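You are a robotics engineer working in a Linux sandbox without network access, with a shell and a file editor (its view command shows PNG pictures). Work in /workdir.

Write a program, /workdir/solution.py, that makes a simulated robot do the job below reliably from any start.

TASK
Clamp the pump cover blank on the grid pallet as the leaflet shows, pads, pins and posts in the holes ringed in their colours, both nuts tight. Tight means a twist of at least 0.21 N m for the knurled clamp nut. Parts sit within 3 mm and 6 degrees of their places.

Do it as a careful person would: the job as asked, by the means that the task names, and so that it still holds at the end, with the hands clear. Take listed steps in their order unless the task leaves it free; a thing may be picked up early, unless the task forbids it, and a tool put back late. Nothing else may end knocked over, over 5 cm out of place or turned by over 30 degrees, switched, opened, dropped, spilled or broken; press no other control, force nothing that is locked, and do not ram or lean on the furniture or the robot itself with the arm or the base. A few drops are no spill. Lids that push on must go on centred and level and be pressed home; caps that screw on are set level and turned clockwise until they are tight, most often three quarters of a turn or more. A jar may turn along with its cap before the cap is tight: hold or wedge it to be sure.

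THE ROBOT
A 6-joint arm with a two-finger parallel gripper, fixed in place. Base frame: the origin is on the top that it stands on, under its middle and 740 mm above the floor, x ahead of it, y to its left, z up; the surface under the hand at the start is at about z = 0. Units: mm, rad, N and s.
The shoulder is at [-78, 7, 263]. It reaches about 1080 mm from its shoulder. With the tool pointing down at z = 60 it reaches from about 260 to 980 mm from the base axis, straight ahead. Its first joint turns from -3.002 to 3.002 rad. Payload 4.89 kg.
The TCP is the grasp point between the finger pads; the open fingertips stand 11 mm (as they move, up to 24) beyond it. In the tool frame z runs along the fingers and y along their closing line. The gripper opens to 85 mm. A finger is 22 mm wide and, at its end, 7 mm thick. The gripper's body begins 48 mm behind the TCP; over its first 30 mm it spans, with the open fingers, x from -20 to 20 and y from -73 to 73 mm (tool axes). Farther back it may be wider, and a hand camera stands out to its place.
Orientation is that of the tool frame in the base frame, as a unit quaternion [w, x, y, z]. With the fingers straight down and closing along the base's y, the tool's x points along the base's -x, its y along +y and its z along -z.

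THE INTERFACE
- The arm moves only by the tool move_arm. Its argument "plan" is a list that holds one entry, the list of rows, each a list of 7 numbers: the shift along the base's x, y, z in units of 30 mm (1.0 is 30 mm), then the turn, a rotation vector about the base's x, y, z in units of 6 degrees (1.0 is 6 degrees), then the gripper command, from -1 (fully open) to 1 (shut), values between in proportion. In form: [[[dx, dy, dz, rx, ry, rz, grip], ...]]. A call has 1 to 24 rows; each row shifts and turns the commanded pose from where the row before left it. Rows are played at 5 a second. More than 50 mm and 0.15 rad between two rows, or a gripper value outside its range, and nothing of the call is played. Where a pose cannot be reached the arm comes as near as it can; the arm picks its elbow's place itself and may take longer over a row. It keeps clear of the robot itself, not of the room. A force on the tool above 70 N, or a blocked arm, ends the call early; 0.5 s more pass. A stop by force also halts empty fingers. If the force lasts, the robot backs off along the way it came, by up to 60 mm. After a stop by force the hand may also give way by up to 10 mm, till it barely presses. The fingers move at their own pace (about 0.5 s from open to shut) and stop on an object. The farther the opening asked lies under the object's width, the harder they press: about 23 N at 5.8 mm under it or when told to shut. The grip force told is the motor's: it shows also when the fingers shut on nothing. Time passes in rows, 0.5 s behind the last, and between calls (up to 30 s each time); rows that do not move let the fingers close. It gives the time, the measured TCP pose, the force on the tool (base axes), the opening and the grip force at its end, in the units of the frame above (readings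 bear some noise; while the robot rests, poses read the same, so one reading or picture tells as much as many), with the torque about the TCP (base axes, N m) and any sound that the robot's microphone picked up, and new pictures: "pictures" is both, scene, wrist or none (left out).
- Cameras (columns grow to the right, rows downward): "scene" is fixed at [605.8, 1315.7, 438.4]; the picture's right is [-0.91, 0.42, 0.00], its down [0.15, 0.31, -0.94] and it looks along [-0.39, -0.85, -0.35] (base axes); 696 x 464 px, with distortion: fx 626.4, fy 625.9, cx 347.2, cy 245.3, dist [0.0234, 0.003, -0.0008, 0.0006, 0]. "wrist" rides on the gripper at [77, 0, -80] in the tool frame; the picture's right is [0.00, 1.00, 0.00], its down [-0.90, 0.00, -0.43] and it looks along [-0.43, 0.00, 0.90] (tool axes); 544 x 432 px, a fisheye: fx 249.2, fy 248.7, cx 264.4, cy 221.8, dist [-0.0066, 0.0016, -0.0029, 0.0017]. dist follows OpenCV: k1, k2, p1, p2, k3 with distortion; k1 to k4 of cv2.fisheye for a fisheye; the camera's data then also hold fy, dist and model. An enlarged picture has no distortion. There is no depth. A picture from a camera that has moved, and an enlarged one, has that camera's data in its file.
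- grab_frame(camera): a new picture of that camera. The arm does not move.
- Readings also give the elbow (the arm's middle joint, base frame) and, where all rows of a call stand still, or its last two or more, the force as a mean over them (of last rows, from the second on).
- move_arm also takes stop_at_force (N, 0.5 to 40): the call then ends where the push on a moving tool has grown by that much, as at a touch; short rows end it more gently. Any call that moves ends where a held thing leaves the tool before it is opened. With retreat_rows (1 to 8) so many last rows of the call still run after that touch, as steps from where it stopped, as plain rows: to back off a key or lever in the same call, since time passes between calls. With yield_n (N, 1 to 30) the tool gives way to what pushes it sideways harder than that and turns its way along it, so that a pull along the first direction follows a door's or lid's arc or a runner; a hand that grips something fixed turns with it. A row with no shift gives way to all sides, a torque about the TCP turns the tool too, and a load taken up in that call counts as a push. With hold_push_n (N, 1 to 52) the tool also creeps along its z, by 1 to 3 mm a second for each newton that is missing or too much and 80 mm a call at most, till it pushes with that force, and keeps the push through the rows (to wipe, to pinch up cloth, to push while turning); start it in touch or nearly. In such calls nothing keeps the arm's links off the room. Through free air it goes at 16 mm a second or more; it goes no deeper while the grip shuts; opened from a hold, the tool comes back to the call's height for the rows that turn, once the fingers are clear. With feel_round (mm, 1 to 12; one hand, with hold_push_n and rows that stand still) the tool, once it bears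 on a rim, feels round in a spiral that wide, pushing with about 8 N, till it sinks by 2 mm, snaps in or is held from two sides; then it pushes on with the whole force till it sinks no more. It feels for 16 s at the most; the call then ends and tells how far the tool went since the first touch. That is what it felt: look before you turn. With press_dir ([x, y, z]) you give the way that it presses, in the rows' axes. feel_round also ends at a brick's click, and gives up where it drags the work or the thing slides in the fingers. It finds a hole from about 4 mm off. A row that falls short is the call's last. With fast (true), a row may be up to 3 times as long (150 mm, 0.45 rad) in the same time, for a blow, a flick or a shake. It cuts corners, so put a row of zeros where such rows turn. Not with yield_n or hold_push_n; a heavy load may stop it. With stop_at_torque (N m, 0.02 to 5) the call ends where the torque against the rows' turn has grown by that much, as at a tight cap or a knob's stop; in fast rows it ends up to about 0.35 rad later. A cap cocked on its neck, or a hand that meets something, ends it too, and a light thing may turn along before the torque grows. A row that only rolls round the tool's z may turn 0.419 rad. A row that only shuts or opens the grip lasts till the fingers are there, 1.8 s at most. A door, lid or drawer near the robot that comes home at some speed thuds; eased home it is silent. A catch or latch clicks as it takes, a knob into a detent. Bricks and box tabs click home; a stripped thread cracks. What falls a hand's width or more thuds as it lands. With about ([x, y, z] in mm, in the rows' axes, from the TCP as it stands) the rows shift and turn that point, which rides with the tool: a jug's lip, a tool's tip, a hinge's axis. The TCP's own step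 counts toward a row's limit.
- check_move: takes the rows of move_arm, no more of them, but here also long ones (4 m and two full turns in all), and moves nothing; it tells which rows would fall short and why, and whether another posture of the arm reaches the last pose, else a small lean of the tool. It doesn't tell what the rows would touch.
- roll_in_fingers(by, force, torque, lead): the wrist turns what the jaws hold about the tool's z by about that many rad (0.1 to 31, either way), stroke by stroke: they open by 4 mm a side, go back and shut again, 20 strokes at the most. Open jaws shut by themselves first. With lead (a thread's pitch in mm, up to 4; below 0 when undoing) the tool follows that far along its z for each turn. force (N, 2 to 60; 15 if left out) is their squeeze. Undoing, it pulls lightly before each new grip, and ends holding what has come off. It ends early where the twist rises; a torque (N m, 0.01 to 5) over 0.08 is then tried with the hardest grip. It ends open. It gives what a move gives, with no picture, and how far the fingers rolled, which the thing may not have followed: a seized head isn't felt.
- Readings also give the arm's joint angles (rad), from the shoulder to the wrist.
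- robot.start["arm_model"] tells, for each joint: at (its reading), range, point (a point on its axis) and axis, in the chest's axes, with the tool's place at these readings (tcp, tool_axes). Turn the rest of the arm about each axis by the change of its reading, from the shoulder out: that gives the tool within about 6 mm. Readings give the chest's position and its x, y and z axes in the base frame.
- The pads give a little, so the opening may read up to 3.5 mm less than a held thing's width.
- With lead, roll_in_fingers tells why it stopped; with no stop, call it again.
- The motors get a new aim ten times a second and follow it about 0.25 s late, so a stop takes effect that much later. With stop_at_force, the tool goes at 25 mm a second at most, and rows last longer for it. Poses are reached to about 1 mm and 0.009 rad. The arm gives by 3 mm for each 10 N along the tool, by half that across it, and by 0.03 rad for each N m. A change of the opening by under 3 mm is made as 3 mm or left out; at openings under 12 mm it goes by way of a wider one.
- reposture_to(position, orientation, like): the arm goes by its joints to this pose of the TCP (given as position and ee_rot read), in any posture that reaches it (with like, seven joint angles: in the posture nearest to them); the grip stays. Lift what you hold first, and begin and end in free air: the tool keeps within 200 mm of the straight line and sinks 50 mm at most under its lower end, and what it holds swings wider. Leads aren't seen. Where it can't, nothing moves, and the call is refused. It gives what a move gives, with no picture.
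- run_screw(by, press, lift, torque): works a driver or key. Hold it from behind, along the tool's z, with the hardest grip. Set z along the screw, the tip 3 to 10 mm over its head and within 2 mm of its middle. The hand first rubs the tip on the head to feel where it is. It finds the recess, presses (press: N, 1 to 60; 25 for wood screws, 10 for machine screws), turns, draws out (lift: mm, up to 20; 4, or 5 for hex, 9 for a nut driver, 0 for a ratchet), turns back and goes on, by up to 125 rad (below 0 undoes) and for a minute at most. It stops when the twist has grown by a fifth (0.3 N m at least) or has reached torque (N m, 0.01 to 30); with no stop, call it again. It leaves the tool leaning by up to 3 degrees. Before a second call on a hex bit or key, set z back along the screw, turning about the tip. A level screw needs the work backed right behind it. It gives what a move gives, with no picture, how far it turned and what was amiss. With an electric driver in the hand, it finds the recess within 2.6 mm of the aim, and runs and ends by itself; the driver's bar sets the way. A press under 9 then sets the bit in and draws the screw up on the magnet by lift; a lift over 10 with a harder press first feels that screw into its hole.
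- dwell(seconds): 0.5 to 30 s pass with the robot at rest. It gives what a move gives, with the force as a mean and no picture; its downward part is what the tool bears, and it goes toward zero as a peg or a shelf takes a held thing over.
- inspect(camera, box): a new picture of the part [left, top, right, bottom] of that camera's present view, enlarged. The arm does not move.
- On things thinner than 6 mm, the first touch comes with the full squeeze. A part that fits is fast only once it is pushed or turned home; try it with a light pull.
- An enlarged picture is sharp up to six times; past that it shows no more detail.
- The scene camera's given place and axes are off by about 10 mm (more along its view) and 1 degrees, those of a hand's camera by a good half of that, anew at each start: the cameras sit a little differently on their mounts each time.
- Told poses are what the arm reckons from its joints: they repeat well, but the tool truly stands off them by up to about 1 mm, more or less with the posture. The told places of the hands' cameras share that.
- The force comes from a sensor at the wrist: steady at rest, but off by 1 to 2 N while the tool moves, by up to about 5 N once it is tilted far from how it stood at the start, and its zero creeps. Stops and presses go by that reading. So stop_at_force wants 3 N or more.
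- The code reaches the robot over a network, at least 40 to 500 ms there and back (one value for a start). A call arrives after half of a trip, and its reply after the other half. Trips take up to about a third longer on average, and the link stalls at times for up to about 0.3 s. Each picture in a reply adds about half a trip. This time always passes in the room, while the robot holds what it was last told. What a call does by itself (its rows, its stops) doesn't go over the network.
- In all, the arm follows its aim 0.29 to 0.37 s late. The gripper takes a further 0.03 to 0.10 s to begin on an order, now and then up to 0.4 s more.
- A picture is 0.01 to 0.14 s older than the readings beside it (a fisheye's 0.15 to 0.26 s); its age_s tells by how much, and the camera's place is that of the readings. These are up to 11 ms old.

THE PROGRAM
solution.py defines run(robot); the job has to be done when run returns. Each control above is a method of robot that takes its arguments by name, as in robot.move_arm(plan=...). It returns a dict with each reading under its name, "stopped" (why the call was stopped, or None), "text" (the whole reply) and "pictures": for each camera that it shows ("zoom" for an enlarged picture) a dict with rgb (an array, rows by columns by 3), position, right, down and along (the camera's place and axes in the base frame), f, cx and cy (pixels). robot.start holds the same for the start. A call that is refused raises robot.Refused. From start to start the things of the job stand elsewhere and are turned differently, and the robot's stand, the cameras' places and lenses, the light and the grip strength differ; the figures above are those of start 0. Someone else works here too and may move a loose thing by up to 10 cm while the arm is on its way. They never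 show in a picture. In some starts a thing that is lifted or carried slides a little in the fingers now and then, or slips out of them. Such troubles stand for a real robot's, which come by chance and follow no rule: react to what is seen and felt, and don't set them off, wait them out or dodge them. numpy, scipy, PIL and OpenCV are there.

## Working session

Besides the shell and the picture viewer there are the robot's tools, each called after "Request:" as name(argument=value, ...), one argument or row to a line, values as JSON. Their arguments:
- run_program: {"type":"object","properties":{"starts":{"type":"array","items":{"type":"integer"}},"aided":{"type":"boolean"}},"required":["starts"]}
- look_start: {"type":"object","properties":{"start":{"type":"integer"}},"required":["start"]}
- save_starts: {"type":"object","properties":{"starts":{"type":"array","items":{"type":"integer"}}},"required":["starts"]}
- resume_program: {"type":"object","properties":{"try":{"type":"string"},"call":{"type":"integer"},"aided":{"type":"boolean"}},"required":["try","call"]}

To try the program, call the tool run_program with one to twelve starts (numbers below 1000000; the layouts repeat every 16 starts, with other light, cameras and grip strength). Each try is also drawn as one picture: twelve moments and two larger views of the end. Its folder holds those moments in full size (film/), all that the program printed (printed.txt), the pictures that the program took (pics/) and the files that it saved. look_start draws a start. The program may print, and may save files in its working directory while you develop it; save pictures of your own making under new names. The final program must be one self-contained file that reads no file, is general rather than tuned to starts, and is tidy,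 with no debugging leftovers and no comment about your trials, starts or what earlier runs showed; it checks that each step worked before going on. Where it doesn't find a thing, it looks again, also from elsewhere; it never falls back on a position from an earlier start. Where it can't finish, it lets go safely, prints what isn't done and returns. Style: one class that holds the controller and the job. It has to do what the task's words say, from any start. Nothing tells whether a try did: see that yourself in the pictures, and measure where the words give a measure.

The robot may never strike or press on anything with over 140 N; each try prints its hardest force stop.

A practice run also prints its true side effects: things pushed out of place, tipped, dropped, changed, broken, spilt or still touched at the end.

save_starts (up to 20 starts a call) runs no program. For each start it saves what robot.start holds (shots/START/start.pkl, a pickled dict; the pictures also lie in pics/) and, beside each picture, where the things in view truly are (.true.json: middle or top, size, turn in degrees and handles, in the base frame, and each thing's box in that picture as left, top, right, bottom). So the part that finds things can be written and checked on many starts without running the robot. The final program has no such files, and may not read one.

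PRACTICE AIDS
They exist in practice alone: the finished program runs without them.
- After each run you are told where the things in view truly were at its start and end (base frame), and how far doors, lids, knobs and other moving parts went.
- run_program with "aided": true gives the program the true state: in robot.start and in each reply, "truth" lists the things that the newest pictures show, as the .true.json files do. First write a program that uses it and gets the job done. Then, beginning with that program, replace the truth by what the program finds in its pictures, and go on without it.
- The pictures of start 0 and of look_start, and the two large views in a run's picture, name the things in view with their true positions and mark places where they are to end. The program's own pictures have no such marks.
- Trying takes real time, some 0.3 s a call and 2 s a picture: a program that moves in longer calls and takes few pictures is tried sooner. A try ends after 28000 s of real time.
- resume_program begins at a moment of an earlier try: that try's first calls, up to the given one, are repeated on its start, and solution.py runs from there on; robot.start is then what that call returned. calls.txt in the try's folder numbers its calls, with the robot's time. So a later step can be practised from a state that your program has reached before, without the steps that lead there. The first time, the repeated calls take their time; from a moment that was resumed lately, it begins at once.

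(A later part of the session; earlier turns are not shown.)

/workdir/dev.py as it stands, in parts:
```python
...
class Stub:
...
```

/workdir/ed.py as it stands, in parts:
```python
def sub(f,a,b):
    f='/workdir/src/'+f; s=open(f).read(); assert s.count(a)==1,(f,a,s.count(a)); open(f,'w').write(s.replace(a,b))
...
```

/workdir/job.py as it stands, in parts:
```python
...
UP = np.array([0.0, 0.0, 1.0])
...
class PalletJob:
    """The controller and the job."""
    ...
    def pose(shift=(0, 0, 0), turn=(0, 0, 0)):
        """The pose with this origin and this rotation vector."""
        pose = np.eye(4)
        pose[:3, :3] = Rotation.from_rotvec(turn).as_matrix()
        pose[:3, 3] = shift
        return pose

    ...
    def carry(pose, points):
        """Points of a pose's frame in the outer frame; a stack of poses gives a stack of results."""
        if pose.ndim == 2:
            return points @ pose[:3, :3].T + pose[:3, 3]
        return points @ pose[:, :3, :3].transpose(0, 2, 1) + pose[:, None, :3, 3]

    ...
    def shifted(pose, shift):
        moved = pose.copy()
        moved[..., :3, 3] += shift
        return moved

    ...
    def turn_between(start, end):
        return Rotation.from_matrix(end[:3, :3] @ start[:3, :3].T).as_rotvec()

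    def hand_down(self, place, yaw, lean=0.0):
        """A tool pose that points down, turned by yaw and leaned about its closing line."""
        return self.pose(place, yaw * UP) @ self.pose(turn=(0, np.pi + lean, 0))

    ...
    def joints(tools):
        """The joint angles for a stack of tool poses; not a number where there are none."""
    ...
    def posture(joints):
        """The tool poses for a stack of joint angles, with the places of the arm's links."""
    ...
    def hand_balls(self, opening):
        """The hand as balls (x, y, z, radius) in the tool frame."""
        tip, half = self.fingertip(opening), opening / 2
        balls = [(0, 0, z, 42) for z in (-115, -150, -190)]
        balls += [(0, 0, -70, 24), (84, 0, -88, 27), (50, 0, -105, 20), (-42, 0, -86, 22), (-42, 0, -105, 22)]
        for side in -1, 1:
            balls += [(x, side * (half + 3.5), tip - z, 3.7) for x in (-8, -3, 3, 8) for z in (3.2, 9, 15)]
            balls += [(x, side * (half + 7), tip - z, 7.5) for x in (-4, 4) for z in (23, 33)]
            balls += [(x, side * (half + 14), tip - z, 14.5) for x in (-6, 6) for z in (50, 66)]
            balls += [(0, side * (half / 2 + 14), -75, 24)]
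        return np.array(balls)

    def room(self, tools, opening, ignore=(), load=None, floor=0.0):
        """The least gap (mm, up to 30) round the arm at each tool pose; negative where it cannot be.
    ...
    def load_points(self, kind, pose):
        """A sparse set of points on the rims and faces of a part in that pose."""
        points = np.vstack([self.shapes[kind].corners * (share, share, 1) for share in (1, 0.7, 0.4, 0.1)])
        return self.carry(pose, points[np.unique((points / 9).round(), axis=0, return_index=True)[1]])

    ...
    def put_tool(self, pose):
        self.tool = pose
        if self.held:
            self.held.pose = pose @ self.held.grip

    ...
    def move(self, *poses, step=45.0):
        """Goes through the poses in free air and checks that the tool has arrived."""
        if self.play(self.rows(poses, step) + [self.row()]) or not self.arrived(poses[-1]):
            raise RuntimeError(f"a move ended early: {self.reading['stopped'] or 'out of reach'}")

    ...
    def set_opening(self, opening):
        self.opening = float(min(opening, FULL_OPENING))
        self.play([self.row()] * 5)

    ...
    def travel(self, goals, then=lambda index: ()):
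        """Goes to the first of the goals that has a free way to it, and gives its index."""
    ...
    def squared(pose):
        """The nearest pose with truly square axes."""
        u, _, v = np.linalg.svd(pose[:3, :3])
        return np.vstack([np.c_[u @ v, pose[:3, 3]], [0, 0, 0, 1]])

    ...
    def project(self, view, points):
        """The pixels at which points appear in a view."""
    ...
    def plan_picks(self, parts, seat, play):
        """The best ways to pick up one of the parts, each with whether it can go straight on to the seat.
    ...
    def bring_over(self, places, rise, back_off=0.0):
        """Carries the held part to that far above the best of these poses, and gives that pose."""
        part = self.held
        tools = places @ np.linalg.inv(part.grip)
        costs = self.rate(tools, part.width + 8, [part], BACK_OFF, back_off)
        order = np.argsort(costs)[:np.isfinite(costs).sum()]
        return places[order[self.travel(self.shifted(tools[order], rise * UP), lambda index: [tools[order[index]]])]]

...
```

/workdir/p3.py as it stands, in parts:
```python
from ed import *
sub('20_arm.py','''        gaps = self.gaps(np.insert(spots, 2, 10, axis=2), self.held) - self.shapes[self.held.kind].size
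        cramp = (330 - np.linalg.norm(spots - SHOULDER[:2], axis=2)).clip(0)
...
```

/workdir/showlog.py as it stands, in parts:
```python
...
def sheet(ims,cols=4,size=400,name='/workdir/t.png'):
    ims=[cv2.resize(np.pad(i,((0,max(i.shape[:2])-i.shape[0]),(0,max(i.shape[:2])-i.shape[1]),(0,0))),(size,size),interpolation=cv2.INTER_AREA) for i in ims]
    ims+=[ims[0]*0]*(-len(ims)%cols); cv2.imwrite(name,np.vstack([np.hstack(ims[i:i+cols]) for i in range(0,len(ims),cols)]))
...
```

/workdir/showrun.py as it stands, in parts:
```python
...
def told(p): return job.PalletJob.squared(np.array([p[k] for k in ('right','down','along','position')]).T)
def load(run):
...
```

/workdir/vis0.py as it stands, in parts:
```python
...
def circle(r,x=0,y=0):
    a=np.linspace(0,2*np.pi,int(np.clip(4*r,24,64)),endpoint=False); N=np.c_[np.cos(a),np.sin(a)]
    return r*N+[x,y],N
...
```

```bash
cd /workdir; ls runs/032_start32/film; cat > t_hit.py <<'E'
from showrun import *
np.set_printoptions(precision=1,suppress=True,linewidth=200)
j,at,log=load('032_start32'); v=at(119)
j.camera_mount=v.mount
post=[t for t in j.things if t.kind=='post' and t.seat is None][0]
seat=[s for k,s in j.seats() if k=='post'][1]
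plans=j.plan_picks([post],seat,12)
for p in plans[:6]: print(p.cost,p.direct,(post.pose@p.tool)[:3,3],np.degrees(np.arccos(-(post.pose@p.tool)[2,2])), (post.pose@p.tool)[:3,0]*10)
print('tool at look',j.tool[:3,3],j.tool[:3,0]*10,j.tool[:3,2]*10)
p=min(plans,key=lambda p:np.linalg.norm((post.pose@p.tool@P(-70*UP)-j.tool)[:3,3])+50*np.linalg.norm(j.turn_between(post.pose@p.tool,j.tool)))
j.held=post; post.grip=np.linalg.inv(p.hold); post.width=p.width; j.reading=dict(width=17.6); j.opening=0
j.put_tool(j.shifted(post.pose@p.tool,12*UP))
ways=[]
j.move=lambda *w,**k: ways.append(w)
seats=np.array([seat@P(turn=t*np.pi/12*UP) for t in range(24)])
j.bring_over(j.pallet.pose@seats,30)
w=np.array(ways[0]); load_=j.load_points('post',post.grip)
n=0
for a,b in zip([j.tool,*w],w):
    sh,tu=b[:3,3]-a[:3,3],j.turn_between(a,b); n+=int(max(np.linalg.norm(sh)/45,np.linalg.norm(tu)/0.14))+1
    q=j.joints(b[None]); arm=j.posture(q)
    print(n,b[:3,3],'room',j.room(b[None],17.6,load=load_),'lean',np.degrees(np.arccos(-b[2,2])).round(),'q',np.round(q[0],2).tolist(),'wrist',arm.links[0,0],'fore',arm.links[0,4], 'cam',j.carry(b,np.array([84.,0,-88])))
E
python3 t_hit.py
```

```text
00_0s.png
01_59s.png
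02_153s.png
03_248s.png
04_390s.png
05_612s.png
06_896s.png
07_1029s.png
08_1200s.png
09_1443s.png
10_1729s.png
11_2066s.png
9.511214217085453 True [ 49.6 384.8  27.2] 44.16485399445153 [-6.  4.  7.]
9.524722360006214 True [ 49.4 385.   26.8] 35.57104677994444 [-6.8  4.5  5.8]
9.60524500439194 True [ 50.6 384.1  25.5] 52.75881193967597 [-5.   3.4  8. ]
9.616402239837912 True [ 44.2 388.5  27.2] 44.16485399445153 [-6.  4.  7.]
9.686481046201845 True [ 48.1 385.8  28.3] 35.57104677994444 [-6.8  4.5  5.8]
9.704992137524385 True [ 45.3 387.8  25.5] 52.75881193967597 [-5.   3.4  8. ]
tool at look [ 82.8 361.9  83.7] [-6.8  4.5  5.8] [-4.8  3.3 -8.1]
1 [ 49.4 385.   44.8] room [29.5] lean 36.0 q [0.81, 0.46, 2.67, 3.02, 0.96, 1.37] wrist [165.1 304.5 241.9] fore [193.6 140.1 252.8] cam [ 34.7 393.9 165.2]
2 [ 49.4 385.   52.8] room [30.] lean 36.0 q [0.81, 0.41, 2.67, 2.97, 0.96, 1.37] wrist [165.1 304.5 249.9] fore [193.6 140.1 260.8] cam [ 34.7 393.9 173.2]
3 [ 49.9 392.2  52.8] room [30.] lean 36.0 q [0.83, 0.41, 2.64, 2.94, 0.96, 1.29] wrist [167.9 314.9 249.8] fore [199.1 151.1 261.4] cam [ 32.1 395.9 173.1]
4 [ 50.4 399.5  52.8] room [27.2] lean 36.0 q [0.84, 0.42, 2.61, 2.9, 0.96, 1.21] wrist [170.5 325.4 249.7] fore [204.5 162.1 262.1] cam [ 30.1 397.6 172.7]
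5 [ 50.9 406.1  52.8] room [22.] lean 36.0 q [0.86, 0.42, 2.58, 2.87, 0.96, 1.13] wrist [173.1 335.1 249.5] fore [209.5 172.5 262.8] cam [ 28.7 398.3 172.1]
6 [ 51.3 411.5  52.8] room [19.4] lean 36.0 q [0.87, 0.42, 2.56, 2.83, 0.96, 1.04] wrist [175.7 343.7 249.3] fore [213.9 181.5 263.8] cam [ 27.8 397.6 171.3]
7 [ 51.7 416.9  52.8] room [19.1] lean 36.0 q [0.88, 0.43, 2.53, 2.8, 0.96, 0.95] wrist [178.2 352.3 249.1] fore [218.3 190.7 264.7] cam [ 27.6 396.8 170.4]
8 [ 52.2 422.8  52.9] room [21.2] lean 36.0 q [0.89, 0.43, 2.5, 2.77, 0.96, 0.86] wrist [180.8 361.3 248.8] fore [222.7 200.3 265.6] cam [ 28.2 396.4 169.2]
9 [ 52.6 428.8  52.9] room [20.8] lean 36.0 q [0.9, 0.44, 2.48, 2.73, 0.96, 0.77] wrist [183.4 370.5 248.4] fore [227.1 210.1 266.4] cam [ 29.4 396.1 167.8]
10 [ 53.1 434.8  53. ] room [16.] lean 36.0 q [0.91, 0.44, 2.45, 2.7, 0.96, 0.69] wrist [186.  379.7 248. ] fore [231.4 220.  267.3] cam [ 31.4 395.9 166.2]
11 [ 54.  441.   53.1] room [13.] lean 37.0 q [0.92, 0.45, 2.42, 2.66, 0.96, 0.6] wrist [189.  389.1 247.6] fore [235.9 230.  268.1] cam [ 34.4 396.  164.5]
12 [ 54.9 447.1  53.3] room [12.2] lean 37.0 q [0.93, 0.46, 2.39, 2.63, 0.96, 0.5] wrist [191.9 398.5 247.1] fore [240.4 240.  269. ] cam [ 38.  396.2 162.5]
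13 [ 56.2 453.3  53.4] room [13.] lean 37.0 q [0.93, 0.46, 2.36, 2.59, 0.96, 0.41] wrist [195.3 407.9 246.6] fore [245.1 250.  269.8] cam [ 42.6 396.7 160.3]
14 [ 57.9 459.5  53.8] room [15.5] lean 37.0 q [0.94, 0.47, 2.33, 2.56, 0.96, 0.32] wrist [199.1 417.3 246.2] fore [250.1 260.  271. ] cam [ 48.4 397.5 158.1]
15 [ 59.6 465.6  54.3] room [19.6] lean 38.0 q [0.95, 0.48, 2.31, 2.52, 0.96, 0.22] wrist [202.8 426.6 245.9] fore [254.9 270.  272.2] cam [ 54.6 398.7 155.8]
16 [ 62.2 471.7  54.9] room [18.1] lean 38.0 q [0.95, 0.49, 2.27, 2.48, 0.96, 0.13] wrist [207.3 436.  245.6] fore [260.4 279.9 273.5] cam [ 62.2 400.2 153.3]
17 [ 64.8 477.8  55.4] room [15.4] lean 38.0 q [0.95, 0.5, 2.24, 2.44, 0.96, 0.03] wrist [212.  445.3 245.2] fore [265.9 289.8 274.7] cam [ 70.3 402.2 150.6]
18 [ 67.6 483.8  64. ] room [16.7] lean 39.0 q [0.96, 0.49, 2.21, 2.38, 0.96, -0.07] wrist [216.7 454.5 252.7] fore [271.4 299.7 283.9] cam [ 79.  404.7 155.7]
19 [ 70.8 489.8  64.6] room [13.7] lean 39.0 q [0.96, 0.5, 2.18, 2.34, 0.96, -0.16] wrist [221.8 463.8 252.2] fore [277.2 309.5 285.2] cam [ 88.4 407.7 152.6]
20 [ 73.9 495.8  73.1] room [17.7] lean 40.0 q [0.96, 0.49, 2.15, 2.29, 0.96, -0.26] wrist [226.9 472.9 259.7] fore [283.  319.3 294.3] cam [ 98.1 411.3 157.3]
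21 [ 77.2 501.6  73.7] room [17.2] lean 40.0 q [0.96, 0.5, 2.12, 2.25, 0.96, -0.36] wrist [232.1 482.  259.1] fore [288.9 329.  295.4] cam [108.2 415.4 153.8]
22 [ 80.7 507.4  74.3] room [17.6] lean 41.0 q [0.96, 0.52, 2.08, 2.21, 0.96, -0.46] wrist [237.3 491.  258.4] fore [294.8 338.7 296.4] cam [118.5 420.2 150.1]
23 [ 84.1 513.2  74.8] room [17.7] lean 41.0 q [0.97, 0.53, 2.05, 2.17, 0.97, -0.56] wrist [242.6 500.  257.6] fore [300.7 348.3 297.4] cam [129.  425.5 146.2]
24 [ 87.9 518.7  75.4] room [15.1] lean 42.0 q [0.97, 0.54, 2.02, 2.13, 0.97, -0.66] wrist [248.3 508.7 256.8] fore [306.9 357.7 298.3] cam [139.9 431.3 142.1]
25 [ 91.8 524.2  76.3] room [13.4] lean 42.0 q [0.97, 0.56, 1.99, 2.1, 0.97, -0.76] wrist [253.9 517.3 256.2] fore [313.1 367.1 299.5] cam [150.8 437.8 138.3]
26 [ 95.9 529.4  77.4] room [13.7] lean 43.0 q [0.97, 0.57, 1.95, 2.06, 0.97, -0.86] wrist [259.8 525.7 255.8] fore [319.4 376.1 300.9] cam [161.9 444.6 134.6]
27 [100.4 534.1  78.5] room [12.5] lean 43.0 q [0.97, 0.58, 1.92, 2.02, 0.97, -0.97] wrist [266.  533.7 255.3] fore [326.  384.8 302.2] cam [173.1 451.8 130.7]
28 [104.9 538.8  79.6] room [12.9] lean 44.0 q [0.96, 0.6, 1.89, 1.98, 0.97, -1.07] wrist [272.2 541.5 254.8] fore [332.6 393.4 303.5] cam [184.1 459.5 126.8]
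29 [109.7 542.6  80.7] room [14.8] lean 44.0 q [0.96, 0.61, 1.86, 1.94, 0.98, -1.17] wrist [278.7 548.5 254.2] fore [339.3 401.1 304.7] cam [195.2 467.1 122.8]
30 [114.6 546.1  81.7] room [18.1] lean 45.0 q [0.96, 0.62, 1.83, 1.9, 0.98, -1.28] wrist [285.3 555.1 253.5] fore [346.1 408.4 305.8] cam [206.  474.9 118.8]
31 [119.6 549.4  82.8] room [22.2] lean 45.0 q [0.96, 0.64, 1.79, 1.86, 0.99, -1.38] wrist [291.9 561.5 252.7] fore [352.9 415.5 306.7] cam [216.4 483.1 114.8]
32 [124.7 551.4  83.7] room [23.7] lean 46.0 q [0.95, 0.65, 1.77, 1.82, 0.99, -1.48] wrist [298.6 566.6 251.8] fore [359.7 421.3 307.6] cam [226.6 490.6 110.7]
33 [129.9 553.3  84.6] room [21.7] lean 47.0 q [0.95, 0.66, 1.74, 1.79, 1.0, -1.59] wrist [305.3 571.6 250.7] fore [366.5 427.1 308.4] cam [236.2 498.5 106.7]
34 [135.1 554.6  85.4] room [21.1] lean 47.0 q [0.94, 0.68, 1.71, 1.75, 1.0, -1.7] wrist [312.  576.  249.5] fore [373.3 432.2 308.9] cam [245.4 506.3 102.6]
35 [140.3 555.3  86.2] room [19.] lean 48.0 q [0.94, 0.69, 1.69, 1.72, 1.01, -1.8] wrist [318.8 579.8 248.2] fore [380.1 436.7 309.3] cam [254.  514.   98.7]
36 [145.6 556.   86.8] room [15.7] lean 49.0 q [0.93, 0.7, 1.66, 1.68, 1.01, -1.91] wrist [325.5 583.5 246.7] fore [386.9 441.2 309.6] cam [262.1 522.   94.8]
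37 [150.7 556.2  87.3] room [13.3] lean 49.0 q [0.93, 0.71, 1.64, 1.65, 1.02, -2.01] wrist [332.1 586.7 245.1] fore [393.5 445.2 309.6] cam [269.4 529.8  91.1]
38 [155.9 556.2  95.7] room [18.7] lean 50.0 q [0.92, 0.71, 1.61, 1.6, 1.03, -2.12] wrist [338.7 589.7 251.2] fore [400.2 449.  317.4] cam [276.1 537.8  95.5]
39 [161.  556.2  96. ] room [15.1] lean 51.0 q [0.92, 0.72, 1.59, 1.57, 1.03, -2.22] wrist [345.1 592.7 249.2] fore [406.7 452.8 316.9] cam [282.1 545.9  92.1]
40 [165.6 556.1 104.2] room [17.8] lean 51.0 q [0.91, 0.72, 1.56, 1.52, 1.04, -2.33] wrist [351.1 595.5 255. ] fore [412.9 456.4 324.2] cam [287.  554.   96.8]
41 [170.3 555.9 104.2] room [15.1] lean 52.0 q [0.91, 0.74, 1.54, 1.49, 1.05, -2.43] wrist [357.1 598.2 252.7] fore [419.2 460.  323.3] cam [291.4 562.1  93.8]
42 [176.6 556.6  96. ] room [12.] lean 53.0 q [0.9, 0.77, 1.51, 1.47, 1.06, -2.53] wrist [364.5 601.9 242. ] fore [426.8 464.5 314.2] cam [296.6 571.3  83. ]
43 [183.7 558.   87.7] room [13.] lean 54.0 q [0.9, 0.8, 1.48, 1.45, 1.06, -2.64] wrist [372.9 606.1 231.2] fore [435.2 469.5 304.8] cam [302.2 580.9  72.4]
44 [190.8 559.3  82.2] room [13.3] lean 54.0 q [0.89, 0.82, 1.45, 1.43, 1.07, -2.74] wrist [381.2 610.3 223.1] fore [443.7 474.5 298. ] cam [307.2 590.5  65. ]
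```

View /workdir/runs/032_start32/film.png

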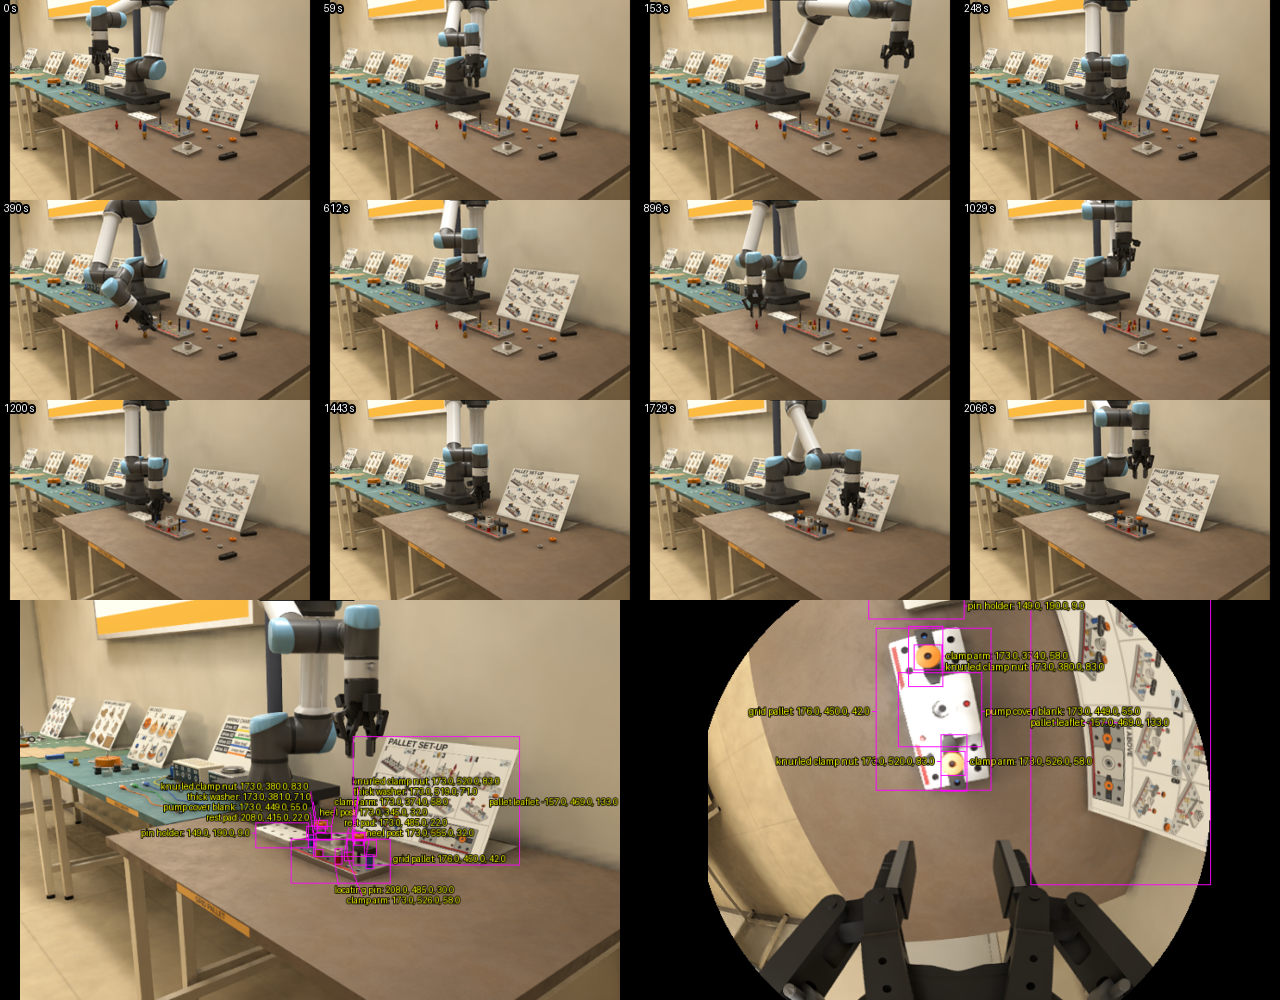

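```bash
cd /workdir; cat > solution.py <<'E'
import sys
sys.path.insert(0,'/workdir')
import pickle, numpy as np, job
def run(robot):
    j=job.PalletJob(robot); out=[]
    sc=robot.start['pictures']['scene']
    al=np.array(sc['along']); yaw=np.arctan2(al[1],al[0])
    for dy,ops in ((0,(85,50,30,18,0)),(np.pi/2,(85,18))):
        j.move(j.hand_down((200,700,260),yaw+dy))
        for o in ops:
            j.set_opening(o)
            cam=job.Record(camera=j.squared(np.array([sc[k] for k in ('right','down','along','position')]).T),lens=sc)
            u,v=j.project(cam,j.tool[:3,3]+(0,0,80)).astype(int).tolist()
            r=robot.inspect(camera='scene',box=[u-120,max(v-120,0),u+120,max(v-120,0)+240])
            out.append(dict(pic=r['pictures']['zoom'],tool=j.tool,w=j.reading['width']))
    pickle.dump(out,open('hand.pkl','wb'))
E
```

```text
(no output)
```

Request:
run_program(
  starts=[0],
)

```text
start 0: the program crashed; ended at 4 s after 1 calls; force stops 0; side effects: none; picture: runs/033_start0/film.png
truly, at the start (base frame, mm): rest pad middle [331.0, 452.0, 16.0], turned 111.0 degrees; rest pad middle [87.0, 407.0, 16.0], turned 93.0 degrees; rest pad middle [-9.0, 408.0, 16.0], turned -173.0 degrees; locating pin middle [356.0, 253.0, 24.0], turned -84.0 degrees; locating pin middle [265.0, 330.0, 24.0], turned 139.0 degrees; heel post middle [85.0, 491.0, 26.0], turned 0.0 degrees; heel post middle [287.0, 395.0, 26.0], turned 129.0 degrees; pump cover blank middle [278.0, 673.0, 17.0], turned 93.0 degrees; clamp arm middle [206.0, 821.0, 8.0], turned 170.0 degrees; thick washer middle [105.0, 641.0, 5.0], turned 89.0 degrees; clamp arm middle [-69.0, 734.0, 8.0], turned 157.0 degrees; thick washer middle [148.0, 741.0, 5.0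], turned 32.0 degrees; knurled clamp nut middle [48.0, 732.0, 7.0], turned -123.0 degrees; knurled clamp nut middle [50.0, 572.0, 7.0], turned 159.0 degrees; pallet leaflet middle [-155.0, 469.0, 133.0], turned 94.0 degrees; grid pallet middle [178.0, 450.0, 42.0], turned 90.0 degrees
truly, at the end (base frame, mm): rest pad middle [331.0, 452.0, 16.0], turned 111.0 degrees; rest pad middle [87.0, 407.0, 16.0], turned 93.0 degrees; rest pad middle [-9.0, 408.0, 16.0], turned -173.0 degrees; locating pin middle [356.0, 253.0, 24.0], turned -84.0 degrees; locating pin middle [265.0, 330.0, 24.0], turned 139.0 degrees; heel post middle [85.0, 491.0, 26.0], turned 0.0 degrees; heel post middle [287.0, 395.0, 26.0], turned 129.0 degrees; pump cover blank middle [278.0, 673.0, 17.0], turned 93.0 degrees; clamp arm middle [206.0, 821.0, 8.0], turned 170.0 degrees; thick washer middle [105.0, 641.0, 5.0], turned 89.0 degrees; clamp arm middle [-69.0, 734.0, 8.0], turned 157.0 degrees; thick washer middle [148.0, 741.0, 5.0], turned 32.0 degrees; knurled clamp nut middle [48.0, 732.0, 7.0], turned -123.0 degrees; knurled clamp nut middle [50.0, 572.0, 7.0], turned 159.0 degrees; grid pallet middle [178.0, 450.0, 42.0], turned 90.0 degrees; pallet leaflet middle [-155.0, 469.0, 133.0], turned 94.0 degrees
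Traceback (most recent call last):
  File "solution.py", line 9, in run
    j.move(j.hand_down((200,700,260),yaw+dy))
    ~~~~~~^^^^^^^^^^^^^^^^^^^^^^^^^^^^^^^^^^^
  File "/workdir/job.py", line 426, in move
    raise RuntimeError(f"a move ended early: {self.reading['stopped'] or 'out of reach'}")
RuntimeError: a move ended early: out of reach
```

```bash
cd /workdir; cat > solution.py <<'E'
import sys
sys.path.insert(0,'/workdir')
import pickle, numpy as np, job
def run(robot):
    j=job.PalletJob(robot); out=[]
    sc=robot.start['pictures']['scene']
    al=np.array(sc['along']); yaw=np.arctan2(al[1],al[0])+np.pi
    for dy,ops in ((0,(85,50,30,18,0)),(-np.pi/2,(85,18))):
        j.travel([j.hand_down((250,650,260),yaw+dy)])
        for o in ops:
            j.set_opening(o)
            cam=job.Record(camera=j.squared(np.array([sc[k] for k in ('right','down','along','position')]).T),lens=sc)
            u,v=j.project(cam,j.tool[:3,3]+(0,0,80)).astype(int).tolist()
            r=robot.inspect(camera='scene',box=[u-120,max(v-120,0),u+120,max(v-120,0)+240])
            out.append(dict(pic=r['pictures']['zoom'],tool=j.tool,w=j.reading['width']))
    pickle.dump(out,open('hand.pkl','wb'))
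E
```

```text
(no output)
```

Request:
run_program(
  starts=[0],
  aided=true,
)

```text
start 0: the program ran to its end; ended at 28 s after 18 calls; force stops 0; side effects: none; picture: runs/034_start0/film.png
truly, at the start (base frame, mm): rest pad middle [331.0, 452.0, 16.0], turned 111.0 degrees; rest pad middle [87.0, 407.0, 16.0], turned 93.0 degrees; rest pad middle [-9.0, 408.0, 16.0], turned -173.0 degrees; locating pin middle [356.0, 253.0, 24.0], turned -84.0 degrees; locating pin middle [265.0, 330.0, 24.0], turned 139.0 degrees; heel post middle [85.0, 491.0, 26.0], turned 0.0 degrees; heel post middle [287.0, 395.0, 26.0], turned 129.0 degrees; pump cover blank middle [278.0, 673.0, 17.0], turned 93.0 degrees; clamp arm middle [206.0, 821.0, 8.0], turned 170.0 degrees; thick washer middle [105.0, 641.0, 5.0], turned 89.0 degrees; clamp arm middle [-69.0, 734.0, 8.0], turned 157.0 degrees; thick washer middle [148.0, 741.0, 5.0], turned 32.0 degrees; knurled clamp nut middle [48.0, 732.0, 7.0], turned -123.0 degrees; knurled clamp nut middle [50.0, 572.0, 7.0], turned 159.0 degrees; pallet leaflet middle [-155.0, 469.0, 133.0], turned 94.0 degrees; grid pallet middle [178.0, 450.0, 42.0], turned 90.0 degrees
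truly, at the end (base frame, mm): rest pad middle [331.0, 452.0, 16.0], turned 111.0 degrees; rest pad middle [87.0, 407.0, 16.0], turned 93.0 degrees; rest pad middle [-9.0, 408.0, 16.0], turned -173.0 degrees; locating pin middle [356.0, 253.0, 24.0], turned -84.0 degrees; locating pin middle [265.0, 330.0, 24.0], turned 139.0 degrees; heel post middle [85.0, 491.0, 26.0], turned 0.0 degrees; heel post middle [287.0, 395.0, 26.0], turned 129.0 degrees; pump cover blank middle [278.0, 673.0, 17.0], turned 93.0 degrees; clamp arm middle [206.0, 821.0, 8.0], turned 170.0 degrees; thick washer middle [105.0, 641.0, 5.0], turned 89.0 degrees; clamp arm middle [-69.0, 734.0, 8.0], turned 157.0 degrees; thick washer middle [148.0, 741.0, 5.0], turned 32.0 degrees; knurled clamp nut middle [48.0, 732.0, 7.0], turned -123.0 degrees; knurled clamp nut middle [50.0, 572.0, 7.0], turned 159.0 degrees; grid pallet middle [178.0, 450.0, 42.0], turned 90.0 degrees
```

```bash
cd /workdir; cat > t_hand.py <<'E'
from showrun import *
import glob
j=job.PalletJob(Stub(0)); out=pickle.load(open('runs/034_start0/hand.pkl','rb')); ims=[]
off=eval(sys.argv[1]) if len(sys.argv)>1 else (0,0)
for e in [out[i] for i in (0,1,2,4,5,6)]:
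    cam=Record(camera=told(e['pic']),lens=e['pic']); im=cv2.cvtColor(e['pic']['rgb'],cv2.COLOR_RGB2BGR); im=(255*(im/255)**0.6).astype(np.uint8)
    b=j.hand_balls(e['w']); c=j.carry(e['tool'],b[:,:3]); px=j.project(cam,c)+off; d=np.linalg.norm(c-cam.camera[:3,3],axis=1)
    for p,r in zip(px,b[:,3]*e['pic']['f']/d): cv2.circle(im,p.round().astype(int).tolist(),int(round(r)),(0,255,0),1)
    cv2.putText(im,str(e['w']),(5,25),0,0.8,(0,255,255),2); ims.append(im)
print(im.shape, e['pic']['f']/d.mean())
sheet(ims,cols=3,size=600)
E
python3 t_hand.py
```

```text
(460, 696, 3) 1.557790967775997
```

View /workdir/t.png

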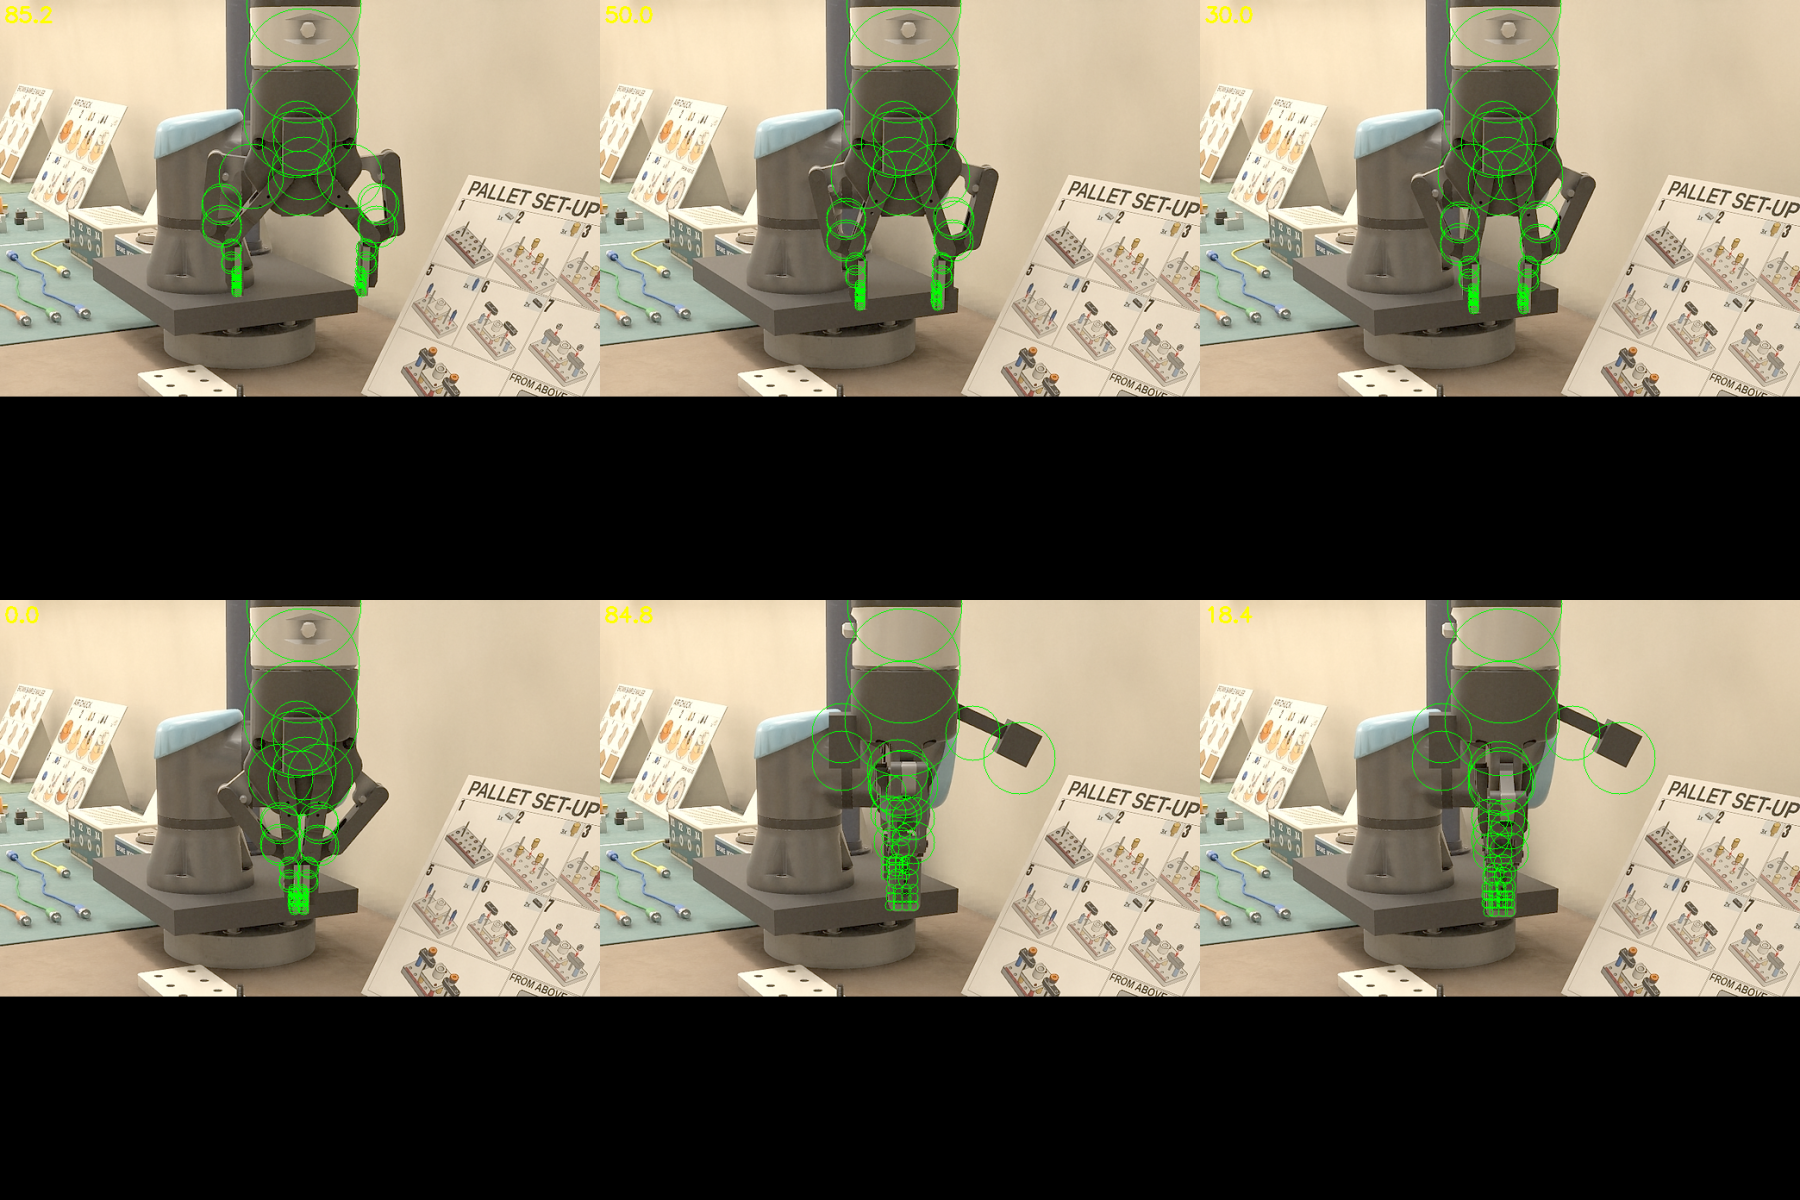

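```bash
cd /workdir; cp -r src src_v4; cp job.py job_v4.py; python3 - <<'E'
from ed import *
sub('20_arm.py',"""            balls += [(0, side * (half / 2 + 14), -75, 24)]
""","""            balls += [(0, side * 28, -78, 21)]
            knuckle = np.array([53 + 0.1 * opening, -63 - 0.28 * opening])
            balls += [(0, side * y, z, 13) for y, z in np.linspace(knuckle, (half + 18, tip - 54), 4)[:3]]
""")
E
./build.sh; python3 t_hand.py '(4,0)'; python3 - <<'E'
from showrun import *
import glob
M=[]
for d in sorted(glob.glob('/workdir/shots/*/start.pkl')):
    n=int(d.split('/')[-2]); j=job.PalletJob(Stub(n)); M.append(j.camera_mount[:3,3])
M=np.array(M); print(M.min(0),M.max(0))
E
sed -i 's/^j,at,log=load/import job_v4\nNEW=job.PalletJob.hand_balls; job.PalletJob.hand_balls=job_v4.PalletJob.hand_balls\nj,at,log=load/; s/^n=0$/n=0; job.PalletJob.hand_balls=NEW/' t_hit.py; python3 t_hit.py | sed -n 26,36p | cut -c1-70
```

```text
1690 job.py
(460, 696, 3) 1.5595956606036703
[ 74.3         -0.8        -80.75523864] [ 77.7          0.6        -76.00299199]
19 [ 70.8 489.8  64.6] room [0.5] lean 39.0 q [0.96, 0.5, 2.18, 2.34, 
20 [ 73.9 495.8  73.1] room [7.3] lean 40.0 q [0.96, 0.49, 2.15, 2.29,
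21 [ 77.2 501.6  73.7] room [9.] lean 40.0 q [0.96, 0.5, 2.12, 2.25, 0
22 [ 80.7 507.4  74.3] room [14.1] lean 41.0 q [0.96, 0.52, 2.08, 2.21
23 [ 84.1 513.2  74.8] room [2.2] lean 41.0 q [0.97, 0.53, 2.05, 2.17,
24 [ 87.9 518.7  75.4] room [-7.2] lean 42.0 q [0.97, 0.54, 2.02, 2.13
25 [ 91.8 524.2  76.3] room [-7.5] lean 42.0 q [0.97, 0.56, 1.99, 2.1,
26 [ 95.9 529.4  77.4] room [-1.6] lean 43.0 q [0.97, 0.57, 1.95, 2.06
27 [100.4 534.1  78.5] room [6.4] lean 43.0 q [0.97, 0.58, 1.92, 2.02,
28 [104.9 538.8  79.6] room [12.9] lean 44.0 q [0.96, 0.6, 1.89, 1.98,
29 [109.7 542.6  80.7] room [14.8] lean 44.0 q [0.96, 0.61, 1.86, 1.94
```

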